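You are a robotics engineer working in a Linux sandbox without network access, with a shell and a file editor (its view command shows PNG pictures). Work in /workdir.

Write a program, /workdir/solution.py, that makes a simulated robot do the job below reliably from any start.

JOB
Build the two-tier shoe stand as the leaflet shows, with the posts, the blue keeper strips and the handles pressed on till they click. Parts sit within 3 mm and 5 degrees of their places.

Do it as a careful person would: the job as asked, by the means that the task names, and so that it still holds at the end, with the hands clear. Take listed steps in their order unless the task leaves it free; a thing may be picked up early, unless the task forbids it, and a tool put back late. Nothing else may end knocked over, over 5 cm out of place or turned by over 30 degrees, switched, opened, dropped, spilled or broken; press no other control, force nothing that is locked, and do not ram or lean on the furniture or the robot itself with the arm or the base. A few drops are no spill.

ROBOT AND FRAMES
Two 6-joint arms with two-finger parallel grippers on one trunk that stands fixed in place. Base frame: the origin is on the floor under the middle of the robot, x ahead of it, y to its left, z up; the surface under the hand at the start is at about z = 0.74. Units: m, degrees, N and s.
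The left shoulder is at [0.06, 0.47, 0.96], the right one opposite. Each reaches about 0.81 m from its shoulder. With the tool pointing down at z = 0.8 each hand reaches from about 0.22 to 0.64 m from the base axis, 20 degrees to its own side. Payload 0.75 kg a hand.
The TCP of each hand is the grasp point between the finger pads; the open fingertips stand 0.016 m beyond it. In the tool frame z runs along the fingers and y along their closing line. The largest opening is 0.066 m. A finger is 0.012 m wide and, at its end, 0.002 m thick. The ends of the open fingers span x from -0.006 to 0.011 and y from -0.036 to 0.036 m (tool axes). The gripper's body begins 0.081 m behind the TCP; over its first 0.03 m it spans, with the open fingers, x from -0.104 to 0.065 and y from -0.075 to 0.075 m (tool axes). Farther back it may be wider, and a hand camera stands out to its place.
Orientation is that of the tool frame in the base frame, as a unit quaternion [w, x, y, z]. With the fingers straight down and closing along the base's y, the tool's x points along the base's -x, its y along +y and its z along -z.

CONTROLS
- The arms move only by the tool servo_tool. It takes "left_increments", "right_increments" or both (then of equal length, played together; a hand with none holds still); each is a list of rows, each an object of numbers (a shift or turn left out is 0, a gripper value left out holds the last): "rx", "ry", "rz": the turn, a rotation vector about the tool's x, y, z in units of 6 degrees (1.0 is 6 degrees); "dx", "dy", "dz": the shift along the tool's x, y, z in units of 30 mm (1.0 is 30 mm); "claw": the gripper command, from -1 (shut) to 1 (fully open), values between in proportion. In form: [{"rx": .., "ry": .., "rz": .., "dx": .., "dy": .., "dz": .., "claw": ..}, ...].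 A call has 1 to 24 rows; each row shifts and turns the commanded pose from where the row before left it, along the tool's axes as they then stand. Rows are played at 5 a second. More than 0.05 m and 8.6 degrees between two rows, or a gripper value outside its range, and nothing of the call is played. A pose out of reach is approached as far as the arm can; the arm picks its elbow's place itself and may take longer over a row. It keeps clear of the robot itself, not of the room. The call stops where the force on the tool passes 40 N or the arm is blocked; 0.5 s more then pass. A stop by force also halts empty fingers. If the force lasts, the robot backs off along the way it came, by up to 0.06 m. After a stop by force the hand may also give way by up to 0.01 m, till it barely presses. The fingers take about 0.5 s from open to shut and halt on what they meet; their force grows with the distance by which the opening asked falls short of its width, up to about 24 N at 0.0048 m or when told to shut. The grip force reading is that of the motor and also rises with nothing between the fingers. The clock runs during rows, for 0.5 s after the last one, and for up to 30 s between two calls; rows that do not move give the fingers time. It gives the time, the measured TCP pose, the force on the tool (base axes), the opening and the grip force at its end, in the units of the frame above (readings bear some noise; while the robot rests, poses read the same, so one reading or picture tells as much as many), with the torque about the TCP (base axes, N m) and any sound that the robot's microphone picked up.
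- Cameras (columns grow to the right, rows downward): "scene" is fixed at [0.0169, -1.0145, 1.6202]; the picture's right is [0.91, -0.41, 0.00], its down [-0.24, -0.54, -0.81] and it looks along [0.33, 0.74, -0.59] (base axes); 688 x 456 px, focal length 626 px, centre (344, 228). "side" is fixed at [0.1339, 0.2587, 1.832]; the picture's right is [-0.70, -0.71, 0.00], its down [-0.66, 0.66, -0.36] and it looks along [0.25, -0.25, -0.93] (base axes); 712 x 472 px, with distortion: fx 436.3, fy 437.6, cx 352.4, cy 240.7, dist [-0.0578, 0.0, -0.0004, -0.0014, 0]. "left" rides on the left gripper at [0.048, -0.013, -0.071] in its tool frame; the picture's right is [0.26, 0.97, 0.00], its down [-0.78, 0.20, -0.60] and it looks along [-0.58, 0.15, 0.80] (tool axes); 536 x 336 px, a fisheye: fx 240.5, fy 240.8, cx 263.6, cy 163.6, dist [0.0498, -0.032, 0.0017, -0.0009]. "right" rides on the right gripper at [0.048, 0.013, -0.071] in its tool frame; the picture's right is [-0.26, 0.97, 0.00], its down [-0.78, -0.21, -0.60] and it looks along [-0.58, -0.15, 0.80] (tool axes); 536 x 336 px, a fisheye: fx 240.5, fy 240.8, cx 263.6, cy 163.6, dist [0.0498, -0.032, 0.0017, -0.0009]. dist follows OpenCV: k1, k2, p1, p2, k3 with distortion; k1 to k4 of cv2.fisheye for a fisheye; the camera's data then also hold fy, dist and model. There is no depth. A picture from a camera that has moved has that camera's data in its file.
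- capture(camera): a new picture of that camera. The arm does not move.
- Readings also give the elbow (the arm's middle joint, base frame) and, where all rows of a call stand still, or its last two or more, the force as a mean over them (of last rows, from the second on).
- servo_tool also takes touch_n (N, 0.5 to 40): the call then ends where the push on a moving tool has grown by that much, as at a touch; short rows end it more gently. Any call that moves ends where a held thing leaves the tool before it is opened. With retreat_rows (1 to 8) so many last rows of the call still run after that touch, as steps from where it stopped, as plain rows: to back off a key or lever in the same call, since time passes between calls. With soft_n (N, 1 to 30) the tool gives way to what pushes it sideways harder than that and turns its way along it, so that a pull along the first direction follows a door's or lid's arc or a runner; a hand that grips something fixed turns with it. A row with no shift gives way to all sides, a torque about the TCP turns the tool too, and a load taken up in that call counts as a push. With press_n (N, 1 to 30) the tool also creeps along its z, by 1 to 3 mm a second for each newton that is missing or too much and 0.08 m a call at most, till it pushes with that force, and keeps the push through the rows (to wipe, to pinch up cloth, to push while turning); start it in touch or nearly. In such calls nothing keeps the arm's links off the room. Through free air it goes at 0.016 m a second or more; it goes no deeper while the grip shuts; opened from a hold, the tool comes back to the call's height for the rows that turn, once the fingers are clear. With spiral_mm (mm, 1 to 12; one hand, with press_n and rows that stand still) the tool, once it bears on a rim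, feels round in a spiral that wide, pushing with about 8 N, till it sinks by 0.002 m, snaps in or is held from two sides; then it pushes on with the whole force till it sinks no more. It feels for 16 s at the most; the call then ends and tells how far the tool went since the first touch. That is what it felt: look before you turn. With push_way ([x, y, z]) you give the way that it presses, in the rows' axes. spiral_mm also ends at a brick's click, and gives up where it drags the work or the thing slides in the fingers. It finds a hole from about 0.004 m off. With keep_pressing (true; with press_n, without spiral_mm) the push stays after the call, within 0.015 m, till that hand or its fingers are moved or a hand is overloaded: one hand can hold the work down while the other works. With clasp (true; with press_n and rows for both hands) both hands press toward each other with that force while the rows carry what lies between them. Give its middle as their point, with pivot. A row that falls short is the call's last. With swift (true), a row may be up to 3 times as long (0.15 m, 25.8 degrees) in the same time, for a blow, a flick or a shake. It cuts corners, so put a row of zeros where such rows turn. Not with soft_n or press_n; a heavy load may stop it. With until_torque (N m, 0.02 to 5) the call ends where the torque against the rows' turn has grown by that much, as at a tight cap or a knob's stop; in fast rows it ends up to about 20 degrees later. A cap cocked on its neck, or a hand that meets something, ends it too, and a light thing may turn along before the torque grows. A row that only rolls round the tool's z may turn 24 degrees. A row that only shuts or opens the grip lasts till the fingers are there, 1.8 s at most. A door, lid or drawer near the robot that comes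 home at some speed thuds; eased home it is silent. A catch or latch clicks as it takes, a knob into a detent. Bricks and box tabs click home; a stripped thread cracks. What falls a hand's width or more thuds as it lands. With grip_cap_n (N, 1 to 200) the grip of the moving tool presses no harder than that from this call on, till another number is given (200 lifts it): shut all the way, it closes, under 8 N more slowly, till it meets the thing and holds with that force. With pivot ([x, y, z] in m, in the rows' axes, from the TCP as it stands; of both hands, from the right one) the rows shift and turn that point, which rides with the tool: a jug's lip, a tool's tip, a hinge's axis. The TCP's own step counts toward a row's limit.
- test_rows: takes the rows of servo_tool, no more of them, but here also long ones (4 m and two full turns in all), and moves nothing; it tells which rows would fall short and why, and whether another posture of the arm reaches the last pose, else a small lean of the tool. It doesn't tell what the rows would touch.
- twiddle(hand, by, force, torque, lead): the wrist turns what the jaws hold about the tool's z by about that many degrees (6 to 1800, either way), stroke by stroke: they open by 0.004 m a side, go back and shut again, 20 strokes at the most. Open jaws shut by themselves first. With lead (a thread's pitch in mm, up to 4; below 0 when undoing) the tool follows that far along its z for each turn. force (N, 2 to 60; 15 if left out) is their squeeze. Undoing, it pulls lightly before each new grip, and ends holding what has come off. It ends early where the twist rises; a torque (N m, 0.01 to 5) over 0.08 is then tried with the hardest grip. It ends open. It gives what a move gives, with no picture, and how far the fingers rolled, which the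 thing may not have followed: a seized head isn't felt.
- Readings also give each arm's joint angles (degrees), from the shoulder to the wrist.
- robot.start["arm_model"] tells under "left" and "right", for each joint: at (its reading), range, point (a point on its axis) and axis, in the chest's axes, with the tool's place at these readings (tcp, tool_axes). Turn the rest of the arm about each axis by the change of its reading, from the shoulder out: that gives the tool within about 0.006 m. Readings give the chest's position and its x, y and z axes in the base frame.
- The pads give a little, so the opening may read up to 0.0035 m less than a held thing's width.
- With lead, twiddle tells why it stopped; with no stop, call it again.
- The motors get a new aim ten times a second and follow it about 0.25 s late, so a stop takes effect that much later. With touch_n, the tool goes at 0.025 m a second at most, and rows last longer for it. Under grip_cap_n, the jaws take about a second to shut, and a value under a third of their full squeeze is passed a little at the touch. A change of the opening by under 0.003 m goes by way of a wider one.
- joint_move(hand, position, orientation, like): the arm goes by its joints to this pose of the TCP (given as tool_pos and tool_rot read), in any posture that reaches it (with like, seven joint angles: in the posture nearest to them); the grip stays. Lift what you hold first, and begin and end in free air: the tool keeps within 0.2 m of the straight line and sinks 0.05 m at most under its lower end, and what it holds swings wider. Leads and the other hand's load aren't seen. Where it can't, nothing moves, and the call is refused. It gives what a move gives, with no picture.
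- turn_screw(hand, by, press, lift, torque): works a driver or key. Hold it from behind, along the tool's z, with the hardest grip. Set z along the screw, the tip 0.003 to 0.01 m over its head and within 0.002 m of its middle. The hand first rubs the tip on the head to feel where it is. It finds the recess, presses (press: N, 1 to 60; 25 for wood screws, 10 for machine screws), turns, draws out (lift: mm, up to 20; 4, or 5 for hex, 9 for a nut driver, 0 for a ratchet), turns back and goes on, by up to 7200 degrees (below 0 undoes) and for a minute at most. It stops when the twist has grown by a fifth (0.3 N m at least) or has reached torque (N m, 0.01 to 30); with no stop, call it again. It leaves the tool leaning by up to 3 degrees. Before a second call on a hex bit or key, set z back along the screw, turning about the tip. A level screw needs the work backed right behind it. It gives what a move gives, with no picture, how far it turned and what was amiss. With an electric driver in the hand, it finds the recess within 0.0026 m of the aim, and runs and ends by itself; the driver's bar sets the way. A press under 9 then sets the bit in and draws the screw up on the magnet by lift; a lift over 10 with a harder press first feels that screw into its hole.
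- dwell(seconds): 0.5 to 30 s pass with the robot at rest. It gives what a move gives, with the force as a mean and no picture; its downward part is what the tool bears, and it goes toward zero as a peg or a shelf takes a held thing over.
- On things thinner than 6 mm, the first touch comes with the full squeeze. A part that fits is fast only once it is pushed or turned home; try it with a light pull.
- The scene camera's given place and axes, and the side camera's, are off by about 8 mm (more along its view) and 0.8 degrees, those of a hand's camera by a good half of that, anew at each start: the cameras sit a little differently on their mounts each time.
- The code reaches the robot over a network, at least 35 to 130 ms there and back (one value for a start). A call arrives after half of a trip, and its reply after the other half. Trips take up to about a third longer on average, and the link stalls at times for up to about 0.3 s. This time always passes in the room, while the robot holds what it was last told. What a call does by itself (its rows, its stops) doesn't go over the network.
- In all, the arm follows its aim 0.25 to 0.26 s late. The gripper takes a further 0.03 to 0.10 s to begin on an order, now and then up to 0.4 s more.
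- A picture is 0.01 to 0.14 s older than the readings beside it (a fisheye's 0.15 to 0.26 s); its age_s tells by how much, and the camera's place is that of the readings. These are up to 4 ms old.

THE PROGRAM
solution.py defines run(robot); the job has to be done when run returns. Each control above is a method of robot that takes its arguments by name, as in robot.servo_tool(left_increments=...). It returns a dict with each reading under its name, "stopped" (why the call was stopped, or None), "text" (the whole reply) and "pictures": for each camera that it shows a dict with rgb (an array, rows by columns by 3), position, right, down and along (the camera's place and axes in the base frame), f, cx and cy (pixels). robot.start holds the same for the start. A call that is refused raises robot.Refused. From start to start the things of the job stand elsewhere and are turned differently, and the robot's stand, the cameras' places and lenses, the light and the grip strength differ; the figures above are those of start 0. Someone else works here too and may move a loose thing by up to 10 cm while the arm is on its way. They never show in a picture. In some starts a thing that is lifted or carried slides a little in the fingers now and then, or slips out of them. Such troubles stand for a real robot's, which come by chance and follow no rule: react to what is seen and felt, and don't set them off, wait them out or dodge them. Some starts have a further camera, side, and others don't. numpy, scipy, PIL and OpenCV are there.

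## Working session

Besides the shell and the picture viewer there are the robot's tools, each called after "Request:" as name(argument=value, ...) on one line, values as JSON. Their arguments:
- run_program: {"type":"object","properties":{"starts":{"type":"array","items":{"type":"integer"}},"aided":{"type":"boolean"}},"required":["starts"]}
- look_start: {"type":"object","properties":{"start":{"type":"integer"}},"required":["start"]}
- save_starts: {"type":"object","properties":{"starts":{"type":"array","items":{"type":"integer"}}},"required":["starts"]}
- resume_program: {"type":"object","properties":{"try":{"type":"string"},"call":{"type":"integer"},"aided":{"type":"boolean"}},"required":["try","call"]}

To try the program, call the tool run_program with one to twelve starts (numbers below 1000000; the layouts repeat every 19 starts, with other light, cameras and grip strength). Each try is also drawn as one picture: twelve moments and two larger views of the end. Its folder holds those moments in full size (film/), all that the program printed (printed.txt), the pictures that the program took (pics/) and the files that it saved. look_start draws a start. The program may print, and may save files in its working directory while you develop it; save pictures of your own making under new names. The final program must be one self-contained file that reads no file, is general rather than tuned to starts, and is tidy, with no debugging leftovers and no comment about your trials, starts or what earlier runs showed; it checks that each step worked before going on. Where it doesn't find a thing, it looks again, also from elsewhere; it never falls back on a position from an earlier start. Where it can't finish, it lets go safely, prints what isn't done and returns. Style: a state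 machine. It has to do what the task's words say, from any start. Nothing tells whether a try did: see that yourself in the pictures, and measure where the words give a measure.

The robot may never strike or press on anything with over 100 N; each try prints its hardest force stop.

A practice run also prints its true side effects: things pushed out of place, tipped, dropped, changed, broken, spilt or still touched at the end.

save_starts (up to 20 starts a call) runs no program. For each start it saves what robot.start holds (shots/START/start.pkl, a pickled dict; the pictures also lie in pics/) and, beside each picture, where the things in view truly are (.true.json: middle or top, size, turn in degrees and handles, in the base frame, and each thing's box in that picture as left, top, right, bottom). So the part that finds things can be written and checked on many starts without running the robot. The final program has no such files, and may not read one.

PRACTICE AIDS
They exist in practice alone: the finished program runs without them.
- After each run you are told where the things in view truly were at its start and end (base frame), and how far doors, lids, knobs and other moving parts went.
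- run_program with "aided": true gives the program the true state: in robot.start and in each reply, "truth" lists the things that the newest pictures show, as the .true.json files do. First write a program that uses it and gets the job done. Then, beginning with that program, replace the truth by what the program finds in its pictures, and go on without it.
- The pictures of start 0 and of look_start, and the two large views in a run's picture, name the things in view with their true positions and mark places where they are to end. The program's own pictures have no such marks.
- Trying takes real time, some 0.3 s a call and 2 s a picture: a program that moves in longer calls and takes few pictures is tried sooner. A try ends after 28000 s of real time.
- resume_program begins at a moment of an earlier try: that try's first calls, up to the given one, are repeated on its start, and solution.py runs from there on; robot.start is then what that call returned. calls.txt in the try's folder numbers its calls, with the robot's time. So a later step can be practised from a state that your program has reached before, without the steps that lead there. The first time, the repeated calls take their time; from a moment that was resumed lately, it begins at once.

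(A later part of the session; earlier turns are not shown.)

```bash
cd /workdir; wc -l src/*.py dev/*.py; cat src/a_geom.py src/b_shapes.py src/bb_parts.py
```

```text
   94 src/a_geom.py
  109 src/b_shapes.py
   53 src/bb_parts.py
  279 src/c_vision.py
   86 src/d_kin.py
   64 src/e_calib.py
  153 src/f_find.py
  154 src/g_arm.py
   40 dev/basic.py
   31 dev/dimfit.py
   24 dev/env.py
   38 dev/kin.py
   26 dev/mock.py
   13 dev/mont.py
   18 dev/plot.py
   27 dev/pshapes.py
   34 dev/tail.py
 1243 total
"""Builds the two-tier shoe stand with two arms and their hand cameras."""
import itertools

import cv2
import numpy as np
from scipy.ndimage import map_coordinates
from scipy.spatial import cKDTree
from scipy.spatial.transform import Rotation

TABLE = 0.74
X, Y, Z = np.eye(3)
MM = 0.001
DEG = np.pi / 180


# ------------------------------------------------------------------ geometry

def turn(vector):
    """Rotation matrix of a rotation vector."""
    return cv2.Rodrigues(np.asarray(vector, float))[0]


def turn_vector(rot):
    return Rotation.from_matrix(rot).as_rotvec()


def pose(position=(0, 0, 0), rot=None):
    result = np.eye(4)
    result[:3, 3] = position
    if rot is not None:
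        result[:3, :3] = rot
    return result


def flat_pose(x, y, yaw, z=TABLE):
    return pose((x, y, z), turn(Z * yaw))


def yaw_of(T):
    return np.arctan2(T[1, 0], T[0, 0])


def inverse(T):
    return np.linalg.inv(T)


def apply(T, points):
    return np.asarray(points) @ T[:3, :3].T + T[:3, 3]


def apply_each(poses, points):
    """The same points carried by each pose of an array."""
    return points @ np.swapaxes(poses[..., :3, :3], -1, -2) + poses[..., None, :3, 3]


def shifted(T, shift):
    return pose(shift) @ T


def nudged(T, step):
    """T shifted by step[:3] and turned about its own origin by step[3:]."""
    return pose(T[:3, 3] + step[:3], turn(step[3:]) @ T[:3, :3])


def difference(A, B):
    """The step that nudges B onto A."""
    rotation = turn_vector(A[..., :3, :3] @ np.swapaxes(B[..., :3, :3], -1, -2))
    return np.concatenate([A[..., :3, 3] - B[..., :3, 3], rotation], axis=-1)


def norm(v):
    return np.sqrt(np.sum(np.square(v), axis=-1))


def unit(v):
    return v / np.maximum(norm(v), 1e-12)[..., None]


def skew(v):
    return np.array([[0, -v[2], v[1]], [v[2], 0, -v[0]], [-v[1], v[0], 0]])


def spaced(a, b, step):
    """Points about one step apart between a and b, the ends left out."""
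    a, b = np.asarray(a, float), np.asarray(b, float)
    count = max(1, int(round(norm(b - a) / step)))
    return a + np.outer((np.arange(count) + 0.5) / count, b - a)


def thinned(points, step):
    """One of the points from each cube of that size."""
    return points[np.unique(np.round(points / step), axis=0, return_index=True)[1]]


# ------------------------------------------------------------- part drawings

CONTOUR, CREASE, HOLE = range(3)
FILLET = 0.8 * MM


class Shape:
    """A solid made of boxes and cylinders, with the edges that a camera sees of it."""

    def __init__(self, name, colour, boxes=(), cylinders=(), tube=None, holes=(), step=2.5 * MM):
        self.name, self.colour, self.step = name, colour, step
        self.boxes = np.array([np.sort(box, axis=0) for box in boxes], float).reshape(-1, 2, 3)
        rounds = list(cylinders)
        if tube is not None:
            rounds += [(a, b, tube[1]) for a, b in zip(tube[0], tube[0][1:])]
        self.starts = np.array([c[0] for c in rounds], float).reshape(-1, 3)
        self.ends = np.array([c[1] for c in rounds], float).reshape(-1, 3)
        self.radii = np.array([c[2] for c in rounds], float)
        self.lengths = norm(self.ends - self.starts)
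        self.axes = unit(self.ends - self.starts)
        self.edges = self._sharp_edges(len(cylinders), holes)
        spine = [np.r_[p, axis, r] for a, b, axis, r in zip(self.starts, self.ends, self.axes, self.radii)
                 for p in spaced(a, b, step)]
        self.spine = np.array(spine).reshape(-1, 7)
        skin = np.vstack([self.edges[:, :3]] + [p[:3] + self._ring(p[3:6], p[6]) * p[6] for p in self.spine])
        self.skin = thinned(skin, 3 * MM)
        self.hull = thinned(skin, 12 * MM)

    def contains(self, points):
        points = points[:, None]
        in_box = ((points > self.boxes[:, 0]) & (points < self.boxes[:, 1])).all(2).any(1)
        along = ((points - self.starts) * self.axes).sum(2)
        across = norm(points - self.starts - along[..., None] * self.axes)
        return in_box | ((along > 0) & (along < self.lengths) & (across < self.radii)).any(1)

    def _ring(self, axis, radius):
        u = unit(np.cross(axis, X if abs(axis[0]) < 0.9 else Y))
        angles = np.linspace(0, 2 * np.pi, max(12, int(3 * np.pi * radius / self.step)), endpoint=False)
        return np.outer(np.cos(angles), u) + np.outer(np.sin(angles), np.cross(axis, u))

    def _sharp_edges(self, capped, holes):
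        """Rows of a point, the normals of the two faces that meet there, and a flag for a hole's rim."""
        rows = []
        for box in self.boxes:
            for axis, s, t in itertools.product(range(3), (0, 1), (0, 1)):
                i, j = (axis + 1) % 3, (axis + 2) % 3
                a, b = box.copy()
                a[i] = b[i] = box[s, i]
                a[j] = b[j] = box[t, j]
                faces = np.r_[np.eye(3)[i] * (2 * s - 1), np.eye(3)[j] * (2 * t - 1)]
                rows += [np.r_[p, faces, 0] for p in spaced(a, b, self.step)]
        for k in range(capped):
            for centre, sign in ((self.starts[k], -1), (self.ends[k], 1)):
                rows += [np.r_[centre + out * self.radii[k], self.axes[k] * sign, out, 0]
                         for out in self._ring(self.axes[k], self.radii[k])]
        rows = np.array(rows)
        aside = (rows[:, 3:6] - rows[:, 6:9]) * 0.2 * MM
        rows = list(rows[~self.contains(rows[:, :3] + aside) & ~self.contains(rows[:, :3] - aside)])
        for centre, axis, radius in holes:
            rows += [np.r_[centre + out * radius, axis, -out, 1] for out in self._ring(axis, radius)]
        return np.array(rows)

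    def outline(self, eye):
        """Edge points that face the eye, their tangents, their outward ways and their kinds."""
        point, first, second, hole = np.split(self.edges, (3, 6, 9), axis=1)
        sight = unit(eye - point)
        front = np.c_[(first * sight).sum(1), (second * sight).sum(1)]
        hole = hole[:, 0] > 0
        kind = np.where(hole, HOLE, np.where(front.min(1) <= 0, CONTOUR, CREASE))
        keep = np.where(hole, front[:, 0] > 0.3, np.where(kind == CONTOUR, front.max(1) > 0, front.min(1) > 0.2))
        tangent, bisector = np.cross(first, second), unit(first + second)
        grazed = unit(np.cross(tangent, sight))
        grazed *= np.sign((grazed * bisector).sum(1, keepdims=True))
        normal = np.where((kind == CONTOUR)[:, None], grazed, bisector)
        point = point + (normal - first - second) * FILLET * ~hole[:, None]
        centre, axis, radius = np.split(self.spine, (3, 6), axis=1)
        away = eye - centre
        away -= (away * axis).sum(1, keepdims=True) * axis
        cosine = np.minimum(radius / np.maximum(norm(away), 1e-9)[:, None], 1)
        side = np.cross(axis, unit(away)) * np.sqrt(1 - cosine ** 2)
        out = np.vstack([unit(away) * cosine + side, unit(away) * cosine - side])
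        return (np.vstack([point[keep], np.tile(centre, (2, 1)) + out * np.tile(radius, (2, 1))]),
                np.vstack([tangent[keep], axis, axis]),
                np.vstack([normal[keep], out]),
                np.r_[kind[keep], np.full(len(out), CONTOUR)])

    def depth(self, eye, rays):
        """How far each ray from the eye runs before it meets the solid."""
        result = np.full(len(rays), np.inf)
        with np.errstate(divide="ignore", invalid="ignore"):
            if len(self.boxes):
                enter, leave = 0.0, np.inf
                for k in range(3):
                    a, b = ((self.boxes[:, s, k] - eye[k]) / rays[:, k, None] for s in (0, 1))
                    enter, leave = np.maximum(enter, np.minimum(a, b)), np.minimum(leave, np.maximum(a, b))
                result = np.where(enter < leave, enter, np.inf).min(1)
            if len(self.radii):
                height = ((eye - self.starts) * self.axes).sum(1)
                offset = eye - self.starts - height[:, None] * self.axes
                slope = rays @ self.axes.T
                a, b = 1 - slope ** 2, rays @ offset.T
                root = np.sqrt(b * b - a * (norm(offset) ** 2 - self.radii ** 2))
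                low, high = -height / slope, (self.lengths - height) / slope
                enter = np.maximum(np.maximum((-b - root) / a, np.minimum(low, high)), 0)
                leave = np.minimum((-b + root) / a, np.maximum(low, high))
                result = np.minimum(result, np.where(enter < leave, enter, np.inf).min(1))
        return result


# ---------------------------------------------- the kit (dimensions in mm)

HALF_DEPTH, HALF_WIDTH = 90, 155  # from the stand's middle to the posts
POCKETS, PINS, ENDS = (-54, -18, 18, 54), (-36, 36), (-HALF_DEPTH, HALF_DEPTH)
POCKET_FLOOR, BAR_TOP, RING_TOP, PIN_TOP = 10, 20.7, 26, 28
LOWER_TIER = 10.3
POST_FOOT, POST_SHOULDER, POST_TOP = 18, 139, 183.2
UPPER_TIER = LOWER_TIER + RING_TOP - POST_FOOT + POST_SHOULDER
ROD_RADIUS, ROD_END = 5, 162
STRIP_TOP = 12.6


def mm(*values):
    return np.array(values, float) * MM


def upright(x, y, low, high, radius):
    return mm(x, y, low), mm(x, y, high), radius * MM


def side_bar(y, z, outward):
    """Boxes and cylinders of a bar whose pockets are walled on the outward side."""
    def box(x0, x1, y0, y1, z0, z1):
        return mm((x0, y + outward * y0, z + z0), (x1, y + outward * y1, z + z1))

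    cuts = [-82] + [x + side for x in POCKETS for side in (-5.7, 5.7)] + [82]
    boxes = [box(-82, 82, -12, 12, 1, POCKET_FLOOR), box(-82, 82, 8, 12, POCKET_FLOOR, BAR_TOP)]
    boxes += [box(a, b, -12, 8, POCKET_FLOOR, BAR_TOP) for a, b in zip(cuts[::2], cuts[1::2])]
    pins = [upright(x, y, z + BAR_TOP, z + PIN_TOP, 2.7) for x in PINS]
    return boxes, pins + [upright(x, y, z / 2, z + RING_TOP, 11.8) for x in ENDS]


def base_frame():
    left, right = (side_bar(side * HALF_WIDTH, LOWER_TIER, side) for side in (1, -1))
    rails = [mm((x - 5.9, -HALF_WIDTH, 12), (x + 5.9, HALF_WIDTH, 22)) for x in ENDS]
    return left[0] + right[0] + rails, left[1] + right[1]


def arch(angle):
    return mm(HALF_DEPTH * np.cos(angle), 0, 29.5 + 62.4 * np.sin(angle))


FRAME = Shape("base frame", "grey", *base_frame(), step=3 * MM)
BAR = Shape("side bar", "grey", *side_bar(0, 0, 1))
ROD = Shape("rod", "steel", cylinders=[(mm(-ROD_END, 0, 0), mm(ROD_END, 0, 0), ROD_RADIUS * MM)], step=3 * MM)
STRIP = Shape("keeper strip", "blue", [mm((-69, -12, 0), (69, 12, STRIP_TOP))],
              holes=[(mm(x, 0, STRIP_TOP), Z, 3.1 * MM) for x in PINS])
POST = Shape("post", "grey", cylinders=[upright(0, 0, 0, POST_FOOT, 5.9), upright(0, 0, POST_FOOT, POST_SHOULDER, 8.7),
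                                        upright(0, 0, POST_SHOULDER, POST_TOP, 5.9)])
HANDLE = Shape("handle", "grey", cylinders=[upright(x, 0, 0, 27, 11.6) for x in ENDS],
               tube=([arch(angle) for angle in np.linspace(0, np.pi, 21)], 7.7 * MM))
```

```bash
cd /workdir; cat src/c_vision.py src/d_kin.py
```

```text
# -------------------------------------------------------------------- vision

BLUENESS = {"wood": -0.5, "table": 0.0, "steel": 0.14, "grey": 0.26, "blue": 0.8}
COLOURS = list(BLUENESS)
HALO = 0.2  # pixels by which blur may widen or narrow a whole contour


class Part:
    """A thing of known shape at an estimated pose T."""

    def __init__(self, shape, T):
        self.shape, self.T = shape, T


def ramp(value, start, end):
    return np.clip((value - start) / (end - start), 0, 1)


def sample(image, pixels, outside=0.0):
    """Bilinear samples of an image at an array of (column, row) places."""
    flat = np.asarray(pixels, np.float32).reshape(-1, 2)
    padded = np.zeros((len(flat) // 1024 + 1, 1024, 2), np.float32)
    padded.reshape(-1, 2)[:len(flat)] = flat
    values = cv2.remap(image, padded, None, cv2.INTER_LINEAR, borderValue=(outside,) * 3)
    return values.reshape(-1, *image.shape[2:])[:len(flat)].reshape(pixels.shape[:-1] + image.shape[2:])


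class View:
    """A picture with its lens, its estimated camera pose T and its colour maps."""

    def __init__(self, picture, table_colour=None, joints=None):
        self.joints = joints
        self.focal = np.array([picture["f"], picture["fy"]])
        self.centre = np.array([picture["cx"], picture["cy"]])
        self.dist = np.array(picture["dist"])
        axes = np.array([picture["right"], picture["down"], picture["along"]]).T
        self.T = pose(picture["position"], Rotation.from_matrix(axes).as_matrix())
        self.raw = np.asarray(picture["rgb"], np.float32)
        self.balance(self._commonest_colour() if table_colour is None else table_colour)

    def balance(self, table_colour):
        """Scales the colours so that the table is white, and makes the maps."""
        rgb = self.raw / np.float32(table_colour)
        pixels = cv2.blur(rgb, (5, 5))[::4, ::4].reshape(-1, 3)
        white = pixels[(np.ptp(pixels, axis=1) < 0.04) & (pixels[:, 1] > 0.55), 1]
        self.table_colour = table_colour
        self.rgb = rgb / np.float32(np.percentile(white, 60) if len(white) > 200 else 1)
        soft = cv2.GaussianBlur(self.rgb, (0, 0), 0.8) + 0.02
        self.light = soft.mean(2)
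        self.blueness = np.log(2 * soft[..., 2] / (soft[..., 0] + soft[..., 1]))
        self.redness = np.log(soft[..., 0] / soft[..., 1])
        self.black = self._black_things()
        self.usable = 1 - cv2.dilate(self.black, np.ones((3, 3), np.uint8)).astype(np.float32)

    def _commonest_colour(self):
        """The colour of the work table: the least blue of the large pale areas."""
        pixels = cv2.blur(self.raw, (5, 5))[::4, ::4].reshape(-1, 3) + 1
        blueness = np.log(2 * pixels[:, 2] / (pixels[:, 0] + pixels[:, 1]))
        pale = (abs(np.log(pixels[:, 0] / pixels[:, 1])) < 0.22) & (abs(blueness) < 0.3)
        pale &= pixels[:, 1] > 0.6 * np.percentile(pixels[:, 1], 90)
        grid = np.arange(-0.3, 0.3, 0.005)
        counts = (abs(blueness[pale] - grid[:, None]) < 0.015).sum(1)
        first = np.argmax(counts > 0.3 * counts.max())
        peak = grid[first + np.argmax(counts[first:first + 7])]
        return np.median(pixels[pale & (abs(blueness - peak) < 0.02)], axis=0)

    def _black_things(self):
        """Mask of the grippers and the lens's rim."""
        dark = (self.light < 0.2) | ((self.light < 0.36) & (self.blueness < 0.23) & (self.blueness > -0.2))
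        dark = cv2.morphologyEx(dark.astype(np.uint8), cv2.MORPH_OPEN, np.ones((3, 3), np.uint8))
        _, labels, stats, _ = cv2.connectedComponentsWithStats(dark)
        large = stats[:, cv2.CC_STAT_AREA] > 600
        large[0] = False
        return cv2.morphologyEx(large[labels].astype(np.uint8), cv2.MORPH_CLOSE, np.ones((5, 5), np.uint8))

    def likeness(self, colour):
        """How much each pixel looks like a material, from 0 to 1."""
        b, r = self.blueness, self.redness
        if colour == "blue":
            return ramp(b, 0.38, 0.52)
        if colour == "wood":
            return ramp(b, -0.15, -0.28) * ramp(r, 0.5, 0.35)
        if colour == "steel":
            return ramp(b - r, 0.08, 0.17) * ramp(b, 0.25, 0.2) * ramp(r + 0.4 * b, -0.005, -0.025)
        return ramp(b, 0.12, 0.19) * ramp(b, 0.55, 0.42) * ramp(self.light, 1.1, 0.9)

    def project(self, points, T=None):
        T = self.T if T is None else T
        local = (points - T[:3, 3]) @ T[:3, :3]
        radius = np.maximum(norm(local[..., :2]), 1e-9)
        angle = np.minimum(np.arctan2(radius, local[..., 2]), 1.45)
        k, s = self.dist, angle * angle
        scale = angle * (1 + s * (k[0] + s * (k[1] + s * (k[2] + s * k[3])))) / radius
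        return local[..., :2] * scale[..., None] * self.focal + self.centre

    def cover(self, parts):
        """Mask of the pixels that the parts fill."""
        mask = np.zeros(self.light.shape, np.uint8)
        for part in parts:
            points = apply(part.T, part.shape.skin)
            radii = self.focal[0] * 3 * MM / np.maximum(norm(points - self.T[:3, 3]), 0.02)
            for pixel, radius in zip(self.project(points).round().astype(int).tolist(), radii):
                cv2.circle(mask, pixel, int(radius + 0.5), 1, -1)
        return cv2.morphologyEx(mask, cv2.MORPH_CLOSE, np.ones((9, 9), np.uint8))

    def first_hits(self, points, parts):
        """Along the sight lines to the points: distance and colour of the first part met."""
        eye = self.T[:3, 3]
        rays = unit(points - eye)
        depth, colour = np.full(len(rays), np.inf), np.full(len(rays), COLOURS.index("table"))
        for part in parts:
            hit = part.shape.depth(apply(inverse(part.T), eye), rays @ part.T[:3, :3])
            colour[hit < depth] = COLOURS.index(part.shape.colour)
            depth = np.minimum(depth, hit)
        return depth, colour


class Edges:
    """The edges of one part that one view should show, and where the picture has them."""

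    def __init__(self, view, part, scene):
        self.view, self.part = view, part
        eye = view.T[:3, 3]
        point, tangent, out, kind = part.shape.outline(apply(inverse(part.T), eye))
        keep = sample(view.usable, view.project(apply(part.T, point))) > 0.5
        point, tangent, out, kind = point[keep], tangent[keep], out[keep], kind[keep]
        beside = apply(part.T, point + out * 0.5 * MM)
        depth, behind = view.first_hits(beside, scene)
        keep = depth > norm(beside - eye) - 1 * MM
        self.point, self.kind = point[keep], kind[keep]
        contrast = BLUENESS[part.shape.colour] - np.array(list(BLUENESS.values()))[behind[keep]]
        self.polarity = np.where(self.kind == CONTOUR, np.sign(contrast), 0)

        self.seen = view.project(apply(part.T, self.point))
        self.along = unit(view.project(apply(part.T, self.point + tangent[keep] * 0.1 * MM)) - self.seen)
        outward = view.project(apply(part.T, self.point + out[keep] * 0.1 * MM)) - self.seen
        across = self.along[:, ::-1] * (1, -1)
        self.across = across * np.where((across * outward).sum(1) < 0, -1, 1)[:, None]

    def search(self, reaches):
        """Looks across each edge point, up to its reach in pixels either way, for the step that belongs to it."""
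        view, here, along = self.view, self.seen, self.along
        self.reaches, reach = reaches, int(np.ceil(reaches.max()))
        offsets = np.arange(-reach - 3, reach + 4)
        line = here[:, None] + offsets[:, None] * self.across[:, None]
        rgb = sum(sample(view.rgb, line + k * along[:, None]) for k in (-1.2, 0, 1.2)) / 3
        clear = sample(view.usable, line) > 0.9
        clear = clear[:, :-6] & clear[:, 3:-3] & clear[:, 6:]
        own = BLUENESS[self.part.shape.colour]
        inside = sample(view.blueness, line - 0.5 * self.across[:, None])
        inside = np.where(abs(inside[:, :-6] - own) < abs(inside[:, 2:-4] - own), inside[:, :-6], inside[:, 2:-4])
        matches = abs(inside - own) < 0.03 + 0.35 * abs(own)
        if matches[:, reach].sum() > 10:
            own = np.median(inside[:, reach][matches[:, reach]])
        tinted = (self.polarity != 0)[:, None]
        tint = (rgb[..., 0] + rgb[..., 1]) / 2 - np.exp(-0.75 * own) * rgb[..., 2]
        signal = np.where(tinted, tint * self.polarity[:, None] / abs(1 - np.exp(-own)), 2 * rgb.mean(2))
        slope = (2 * (signal[:, 3:-1] - signal[:, 1:-3]) + signal[:, 4:] - signal[:, :-4]) / 3
        slope = np.where(tinted, slope, abs(slope))
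        left, middle, right = slope[:, :-2], slope[:, 1:-1], slope[:, 2:]
        valid = (middle >= left) & (middle > right) & (middle > 0.12) & clear
        stretch = offsets[3:-3] / reaches[:, None]
        valid &= np.where(tinted, matches, reaches[:, None] <= 4) & (abs(stretch) <= 1)
        score = np.where(valid, np.minimum(middle, 0.5) * np.exp(-0.9 * stretch ** 2), 0)
        rows, best = np.arange(len(here)), score.argmax(1)
        a, b, c = left[rows, best], middle[rows, best], right[rows, best]
        shift = best - reach + np.clip(0.5 * (c - a) / np.maximum(2 * b - a - c, 1e-6), -0.5, 0.5)
        self.found = score[rows, best] > 0
        self.expected = clear[:, reach] & tinted[:, 0]
        self.seen = here + shift[:, None] * self.across
        self.trust = self.found * np.minimum(b / 0.4, 1) ** 2 * np.where(tinted[:, 0] | (self.kind == HOLE), 1, 0.4)

    def misses(self):
        return ((self.view.project(apply(self.part.T, self.point)) - self.seen) * self.across).sum(1)

    def linearised(self):
        """The misses in pixels, and their derivatives by a nudge of the part and of the camera."""
        world = apply(self.part.T, self.point)
        pixels = self.view.project(world + np.vstack([0 * X, np.eye(3) * 1e-5])[:, None])
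        slope = ((pixels[1:] - pixels[0]) * self.across).sum(2).T / 1e-5
        by_part, by_view = (np.c_[slope, np.cross(world - body.T[:3, 3], slope)] for body in (self.part, self.view))
        return ((pixels[0] - self.seen) * self.across).sum(1), by_part, -by_view


class Prior:
    """The belief that a body keeps its present pose, in the room or on a carrier."""

    def __init__(self, body, millimetres, degrees, carrier=None, axes=None):
        self.body, self.carrier = body, carrier
        self.rest = body.T if carrier is None else inverse(carrier.T) @ body.T
        self.weight = np.diag(np.r_[np.ones(3) * millimetres * MM, np.ones(3) * degrees * DEG] ** -2)
        if axes is not None:
            change = np.kron(np.eye(2), axes[:3, :3].T) @ lever(axes[:3, 3] - body.T[:3, 3])
            self.weight = change.T @ self.weight @ change


def lever(arm):
    """Turns a nudge about one origin into the same motion about the origin moved by arm."""
    result = np.eye(6)
    result[:3, 3:] = -skew(arm)
    return result


class Fit:
    """Adjusts the poses that have priors until the parts' edges lie on those of the pictures."""

    def __init__(self, pairs, priors, scene=()):
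        self.bodies = list(dict.fromkeys(prior.body for prior in priors))
        self.priors, self.edges = priors, []
        scene = list(dict.fromkeys([part for _, part in pairs] + list(scene)))
        self._improve()
        doubt = self.covariance
        for narrowing in (2.5, 1.5, 0.8, 0.4, 0.2, 0.0):
            self.edges = [Edges(view, part, scene) for view, part in pairs]
            self.edges = [edges for edges in self.edges if len(edges.point)]
            for edges in self.edges:
                slopes = self._linearised(edges)[1]
                pixels = np.minimum(np.sqrt(((slopes @ doubt) * slopes).sum(1)), 14)
                edges.search(np.maximum(narrowing * pixels, 2))
            for width in (0.6, 0.35, 0.25):
                self._improve(width)
            if all(edges.reaches.max() < 2.5 for edges in self.edges):
                break

    def _slot(self, body):
        start = 6 * self.bodies.index(body)
        return slice(start, start + 6)

    def _linearised(self, edges):
        misses, by_part, by_view = edges.linearised()
        slopes = np.zeros((len(misses), 6 * len(self.bodies)))
        for body, slope in ((edges.part, by_part), (edges.view, by_view)):
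            if body in self.bodies:
                slopes[:, self._slot(body)] = slope
        return misses, slopes

    def _improve(self, width=1.0):
        size = 6 * len(self.bodies)
        normal, gradient = np.zeros((size, size)), np.zeros(size)
        for edges in self.edges:
            misses, slopes = self._linearised(edges)
            scale = width * edges.reaches
            weight = edges.trust / (1 + (misses / scale) ** 2) ** 2 / (1.5 * scale) ** 2
            halo = weight * (edges.polarity != 0)
            weighted = slopes.T * weight - np.outer(slopes.T @ halo, halo) / (halo.sum() + HALO ** -2)
            gradient += weighted @ misses
            normal += weighted @ slopes
        self.evidence = normal.copy()
        for prior in self.priors:
            slope = np.zeros((6, size))
            slope[:, self._slot(prior.body)] = np.eye(6)
            rest = prior.rest if prior.carrier is None else prior.carrier.T @ prior.rest
            if prior.carrier in self.bodies:
                slope[:, self._slot(prior.carrier)] = -lever(rest[:3, 3] - prior.carrier.T[:3, 3])
            normal += slope.T @ prior.weight @ slope
            gradient += slope.T @ prior.weight @ difference(prior.body.T, rest)
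        self.covariance = np.linalg.inv(normal)
        step = -self.covariance @ gradient
        for body in self.bodies:
            body.T = nudged(body.T, step[self._slot(body)])

    def support(self, part=None, view=None):
        """How many contour points the pictures confirm, and their share of those in sight."""
        good = total = 0
        for edges in self.edges:
            if part in (None, edges.part) and view in (None, edges.view):
                good += np.sum(edges.expected & edges.found & (abs(edges.misses()) < 1))
                total += np.sum(edges.expected)
        return int(good), float(good / max(total, 1))

    def merit(self, part):
        """The strength of all the part's confirmed edges, less a fine for those that the pictures lack."""
        return sum(np.sum(np.sqrt(edges.trust) * (abs(edges.misses()) < 0.8) - 0.25)
                   for edges in self.edges if edges.part is part)

    def spread(self, body):
        return self.covariance[self._slot(body), self._slot(body)]


# ---------------------------------------------------------------- kinematics

UPPER_ARM, FOREARM, HAND = 0.30585, 0.3, 0.1998
ELBOW_CRANK = 11.227 * DEG
JOINT_LOW = np.array([-110, -60, 31, -115, 15, -168]) * DEG
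JOINT_HIGH = np.array([110, 67, 160, 115, 122, 168]) * DEG


def spin(axis, angles):
    """Rotations about one coordinate axis by an array of angles."""
    i, j = (axis + 1) % 3, (axis + 2) % 3
    rot = np.zeros(np.shape(angles) + (3, 3))
    rot[..., axis, axis] = 1
    rot[..., i, i] = rot[..., j, j] = np.cos(angles)
    rot[..., j, i] = np.sin(angles)
    rot[..., i, j] = -rot[..., j, i]
    return rot


def forward(shoulder, q):
    """Tool poses and elbow places for joint angles; all rolls count anticlockwise."""
    heading = spin(2, q[..., 0])
    elbow = shoulder + UPPER_ARM * (heading @ spin(1, q[..., 1] + ELBOW_CRANK))[..., 2]
    forearm = heading @ spin(1, q[..., 1] + q[..., 2])
    T = np.zeros(q.shape[:-1] + (4, 4))
    T[..., :3, :3] = forearm @ spin(2, q[..., 3]) @ spin(1, q[..., 4]) @ spin(2, q[..., 5])
    T[..., :3, 3] = elbow + FOREARM * forearm[..., 2] + HAND * T[..., :3, 2]
    T[..., 3, 3] = 1
    return T, elbow


def backward(shoulder, T):
    """Joint angles for tool poses; a pose out of reach gives a stretched arm."""
    wrist = T[..., :3, 3] - HAND * T[..., :3, 2] - shoulder
    span = np.clip(norm(wrist), 0.05, UPPER_ARM + FOREARM - 1e-6)
    heading = np.arctan2(wrist[..., 1], wrist[..., 0])
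    bend = np.arccos((span ** 2 - UPPER_ARM ** 2 - FOREARM ** 2) / (2 * UPPER_ARM * FOREARM))
    lean = np.arctan2(norm(wrist[..., :2]), wrist[..., 2])
    lean = lean - np.arccos((span ** 2 + UPPER_ARM ** 2 - FOREARM ** 2) / (2 * UPPER_ARM * span))
    rest = np.swapaxes(spin(2, heading) @ spin(1, lean + bend), -1, -2) @ T[..., :3, :3]
    return np.stack([heading, lean - ELBOW_CRANK, bend + ELBOW_CRANK,
                     np.arctan2(rest[..., 1, 2], rest[..., 0, 2]), np.arccos(np.clip(rest[..., 2, 2], -1, 1)),
                     np.arctan2(rest[..., 2, 1], -rest[..., 2, 0])], axis=-1)


def within_range(q):
    return ((q > JOINT_LOW) & (q < JOINT_HIGH)).all(-1)


def jacobian(q):
    """The tool's nudge for each radian of each joint."""
    T = forward(0 * X, q + np.vstack([np.zeros(6), np.eye(6) * 1e-6]))[0]
    rate = (T[1:] - T[0]) / 1e-6
    swirl = rate[:, :3, :3] @ T[0, :3, :3].T
    return np.c_[rate[:, :3, 3], swirl[:, 2, 1], swirl[:, 0, 2], swirl[:, 1, 0]].T


def tool_axes(heading, lean, roll=0.0):
    """The tool pointing down, leant out toward a heading and rolled about itself."""
    return spin(2, heading) @ spin(1, np.pi - lean) @ spin(2, roll)



class ArmModel:
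    """Where an arm's tool and camera truly are, given the errors of its joints, its foot and its camera's mount."""

    SPREAD = np.repeat([2 * DEG, 2 * DEG, 3 * MM, 0.6 * DEG, 5 * MM, 0.3 * DEG], 3)

    def __init__(self, shoulder, stated_mount, errors=np.zeros(18)):
        self.shoulder, self.stated_mount = shoulder, stated_mount
        self.offsets = errors[:6]
        self.foot = nudged(pose(shoulder), errors[6:12])
        self.mount = nudged(stated_mount, errors[12:])

    def with_errors(self, errors):
        return ArmModel(self.shoulder, self.stated_mount, errors)

    def tool(self, q):
        return self.foot @ forward(0 * X, q + self.offsets)[0]

    def camera(self, q):
        return self.tool(q) @ self.mount

    def joints(self, T):
        return backward(0 * X, inverse(self.foot) @ T) - self.offsets
```

```bash
cd /workdir; cat src/e_calib.py src/f_find.py
```

```text
# --------------------------------------------------------------- calibration

FINGER_EDGES = MM * np.array([[(13.7, 43.9, -8), (8.9, 34.45, 14.5)], [(6.5, 33.13, 15.6), (-1, 33.13, 15.6)],
                              [(-1.3, 33.05, 14), (-14.6, 36.5, -25)]])


class Sightings:
    """What one hand camera has shown of its own open fingers and of the base frame."""

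    def __init__(self, model, views):
        self.model, self.lens = model, views[0]
        light = np.median([view.rgb.mean(2) for view in views], axis=0)
        dark = (cv2.resize(light, None, fx=4, fy=4, interpolation=cv2.INTER_CUBIC) < 0.5).astype(np.uint8)
        outside, inside = (cv2.distanceTransform(mask, cv2.DIST_L2, 5) for mask in (1 - dark, dark))
        self.finger_distance = cv2.GaussianBlur((outside - inside).astype(float), (0, 0), 2.8) / 4
        edge = np.vstack([spaced(a, b, 2 * MM) for a, b in FINGER_EDGES])
        self.finger_points = np.vstack([edge, edge * (1, -1, 1)])
        self.joints, self.cameras, self.weights = np.zeros((0, 6)), np.zeros((0, 4, 4)), np.zeros((0, 6, 6))

    def add(self, view, evidence):
        spread = np.linalg.inv(evidence + np.eye(6)) + np.diag(np.repeat([0.3 * MM, 0.06 * DEG], 3) ** 2)
        self.joints = np.vstack([self.joints, [view.joints]])
        self.cameras = np.vstack([self.cameras, [view.T]])
        self.weights = np.vstack([self.weights, [np.linalg.cholesky(np.linalg.inv(spread)).T]])

    def finger_misses(self, mount):
        pixels = self.lens.project(self.finger_points, mount) * 4 + 1.5
        return map_coordinates(self.finger_distance, pixels.T[::-1], order=1, mode="nearest")

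    def rough_errors(self):
        """Errors that shift the camera to where the fingers look about right."""
        shifts = np.array(list(itertools.product(np.arange(-15, 16, 2.5) * MM, repeat=3)))
        costs = [np.minimum(abs(self.finger_misses(shifted(self.model.stated_mount, s))), 8).sum() for s in shifts]
        return np.r_[np.zeros(12), shifts[np.argmin(costs)], 0 * X]

    def misses(self, errors, correction):
        """Groups of weighted misses: one for each finger point and one for each view."""
        model = self.model.with_errors(errors)
        steps = difference(correction @ self.cameras, model.camera(self.joints))
        return [self.finger_misses(model.mount)[:, None] / 0.7, np.einsum("nij,nj->ni", self.weights, steps)]


def calibrated(all_sightings, frame):
    """The arm models and the frame pose that agree best with the sightings."""
    def unpacked(x):
        return x[3:].reshape(-1, 18) * ArmModel.SPREAD, frame @ flat_pose(*x[:3] * 0.01, z=0)

    def groups(x):
        errors, moved = unpacked(x)
        return [g for seen, e in zip(all_sightings, errors) for g in seen.misses(e, moved @ inverse(frame))]

    def flat(x):
        return np.concatenate([(g * w).ravel() for g, w in zip(groups(x), weights)] + [x[3:]])

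    x = np.concatenate([0 * X] + [seen.rough_errors() / ArmModel.SPREAD for seen in all_sightings])
    for width in (300, 30, 10, 4, 4, 4):
        weights = [(1 + (norm(g)[:, None] / width) ** 2) ** -0.5 for g in groups(x)]
        misses = flat(x)
        slopes = np.array([flat(x + step) - misses for step in np.eye(len(x)) * 1e-4]).T / 1e-4
        x = x - np.linalg.lstsq(slopes, misses, rcond=None)[0]
    errors, moved = unpacked(x)
    return [seen.model.with_errors(e) for seen, e in zip(all_sightings, errors)], moved


# ------------------------------------------------------------- finding parts

CELL = 4 * MM
TABLE_GRID = np.stack(np.meshgrid(np.arange(0.16, 0.92, CELL), np.arange(-0.7, 0.8, CELL), TABLE), axis=-1)[:, :, 0]


def rolled(degrees, axis=X, about=0 * X, height=None):
    """A turn about a point given in mm, which then lies at that height."""
    T = pose(mm(*about), turn(axis * degrees * DEG)) @ pose(-mm(*about))
    return T if height is None else shifted(T, mm(0, 0, height) - mm(*about))


# The ways in which each part may rest, the usual one first: its pose, and the levels (mm) at which to look for it.
RESTS = {
    FRAME: [(pose(), (17,))],
    STRIP: [(pose(), (6,)), (rolled(90, X, (0, 0, 6), 12), (6, 20))],
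    BAR: [(pose(), (8,))],
    HANDLE: [(pose(), (12, 55, 85)), (rolled(90, X, (0, 0, 45), 10), (10,))],
    POST: [(pose(mm(0, 0, 6)), (55, 85, 120, 165)), (rolled(90, Y, (0, 0, 90), 9), (9,))],
    ROD: [(pose(mm(0, 0, 17)), (17,)), (pose(mm(0, 0, 5)), (5,))],
}

# Poses of a part that give nearly the same outline.
LOOK_ALIKES = {
    BAR: [rolled(yaw, Z) @ rolled(roll, X, (0, 0, 13)) for roll in (0, 90, 180, 270) for yaw in (0, 180)],
    POST: [pose(), rolled(180, X, (0, 0, 90))],
}


def best_views(views, part, count):
    points = apply(part.T, part.shape.hull)
    sizes = [np.mean(sample(view.usable, view.project(points)) / norm(points - view.T[:3, 3]) ** 2) for view in views]
    return [views[k] for k in np.argsort(sizes)[::-1][:count] if sizes[k] > 0]


def overlaps(part, others):
    points = apply(part.T, part.shape.hull)
    return any(np.mean(cKDTree(apply(other.T, other.shape.skin)).query(points)[0] < 5 * MM) > 0.3 for other in others)


class Survey:
    """Maps of the table, level by level, that tell where all views see a part's colour."""

    def __init__(self, views, known=()):
        self.views, self.known, self.maps = views, list(known), {}
        self.unexplained = [view.usable * (1 - view.cover(known)) for view in views]

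    def level(self, colour, height):
        key = colour, round(height / MM)
        if key not in self.maps:
            votes, voters = 0.1, 0.2
            for view, mask in zip(self.views, self.unexplained):
                pixels = view.project(TABLE_GRID + Z * height)
                votes = votes + sample(view.likeness(colour) * mask, pixels)
                voters = voters + sample(mask, pixels)
            self.maps[key] = np.float32(votes / voters) ** 2
        return self.maps[key]

    def matches(self, shape, rest, heights, count):
        """The best scores and poses for a shape that rests in that way."""
        half = int(norm(apply(rest, shape.hull)[:, :2]).max() / CELL) + 5
        side = np.arange(-2 * half, 2 * half + 1) * CELL / 2
        plane = np.stack(np.meshgrid(side, side, 0.0), axis=-1).reshape(-1, 3)
        cuts = np.float32([shape.contains(apply(inverse(rest), plane + Z * h)).reshape(len(side), -1) for h in heights])
        rims = np.float32([cv2.dilate(cut, np.ones((11, 11))) - cv2.dilate(cut, np.ones((3, 3))) for cut in cuts])
        kernels = [4 * cv2.GaussianBlur(kernel, (3, 3), 0) for kernel in cuts / cuts.sum() - rims / rims.sum()]
        yaws = np.arange(0, 2 * np.pi, 1.6 / (half - 4))
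        best, best_yaw = np.full(TABLE_GRID.shape[:2], -1.0), np.zeros(TABLE_GRID.shape[:2])
        for yaw in yaws:
            warp = cv2.getRotationMatrix2D((2 * half, 2 * half), -yaw / DEG, 1)
            score = sum(cv2.filter2D(self.level(shape.colour, h), -1, cv2.warpAffine(k, warp, k.shape)[::2, ::2],
                                     borderType=cv2.BORDER_CONSTANT) for h, k in zip(heights, kernels))
            best_yaw[score > best] = yaw
            best = np.maximum(best, score)
        peaks = np.argwhere((best == cv2.dilate(best, np.ones((9, 9)))) & (best > 0.15))
        peaks = sorted(map(tuple, peaks), key=lambda cell: -best[cell])[:count]
        return [(best[cell], flat_pose(*TABLE_GRID[cell][:2], best_yaw[cell]) @ rest) for cell in peaks]

    def confirmed(self, shape, T, tilt):
        """The part, fitted to the pictures' edges near that pose, or None if they don't show it."""
        views, fits = best_views(self.views, Part(shape, T), 5), {}
        cameras = [view.T for view in views]
        for twin in LOOK_ALIKES.get(shape, [pose()]):
            part = Part(shape, T @ twin)
            middle = pose(apply(part.T, shape.hull).mean(0), turn(Z * yaw_of(T)))
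            priors = [Prior(part, (10 if shape is ROD else 3, 2.5, tilt), (tilt, tilt, 1.5), axes=middle)]
            fit = Fit([(view, part) for view in views], priors + [Prior(view, 0.5, 0.08) for view in views], self.known)
            fits[part] = fit.merit(part), *fit.support(part)
            for view, camera in zip(views, cameras):
                view.T = camera
        part = max(fits, key=fits.get)
        trace("candidate", shape.name, np.round(part.T[:3, 3] / MM), sorted(np.round(list(fits.values()), 2).tolist())[::-1][:2])
        return part if fits[part][1] > 60 and fits[part][2] > 0.4 else None

    def find(self, shape, count, rests, tilt=0.5):
        """Up to count parts of a shape that are not known yet."""
        found = []
        matches = [match for rest, heights in rests for match in self.matches(shape, rest, mm(*heights), 4 * count + 4)]
        for _, T in sorted(matches, key=lambda match: -match[0]):
            if len(found) < count and not overlaps(Part(shape, T), self.known):
                trace("score", round(_, 2))
                part = self.confirmed(shape, T, tilt)
                if part and not overlaps(part, self.known):
                    found.append(part)
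                    self.known.append(part)
        return found


def frame_fit(view, frame, millimetres, degrees):
    """Fits a camera's pose to the frame; None if the picture doesn't confirm it."""
    fit = Fit([(view, frame)], [Prior(view, millimetres, degrees)])
    count, share = fit.support()
    return fit if count > 150 and share > 0.62 else None


def calibrate(models, all_views):
    """Finds the base frame in both arms' views; gives the corrected arm models and the frame, or None."""
    frame = Part(FRAME, pose())
    models, _ = calibrated([Sightings(model, views) for model, views in zip(models, all_views)], frame.T)
    all_sightings = [Sightings(model, views) for model, views in zip(models, all_views)]
    for seen, views in zip(all_sightings, all_views):
        finds = []
        for view in views:
            view.T = seen.model.camera(view.joints)
            for _, T in Survey([view]).matches(FRAME, pose(), mm(17), 1):
                T = T if T[0, 0] > 0 else T @ rolled(180, Z)
                fit = frame_fit(view, Part(FRAME, T), 8, 1.5)
                finds += [(np.prod(fit.support()), view, T, fit)] if fit else []
            if len(finds) == 3:
                break
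        if not finds:
            return None
        _, view, T, fit = max(finds, key=lambda find: find[0])
        if seen is all_sightings[0]:
            frame.T = T
        view.T = frame.T @ inverse(T) @ view.T
        seen.add(view, fit.evidence)
    for millimetres, degrees in ((8, 1.5), (5, 0.7)):
        models, frame.T = calibrated(all_sightings, frame.T)
        all_sightings = [Sightings(model, views) for model, views in zip(models, all_views)]
        for seen, views in zip(all_sightings, all_views):
            for view in views:
                view.T = seen.model.camera(view.joints)
                fit = frame_fit(view, frame, millimetres, degrees)
                if fit:
                    seen.add(view, fit.evidence)
    trace("sightings", [len(seen.joints) for seen in all_sightings])
    if min(len(seen.joints) for seen in all_sightings) < 4:
        return None
    models, frame.T = calibrated(all_sightings, frame.T)
    return models, frame
```

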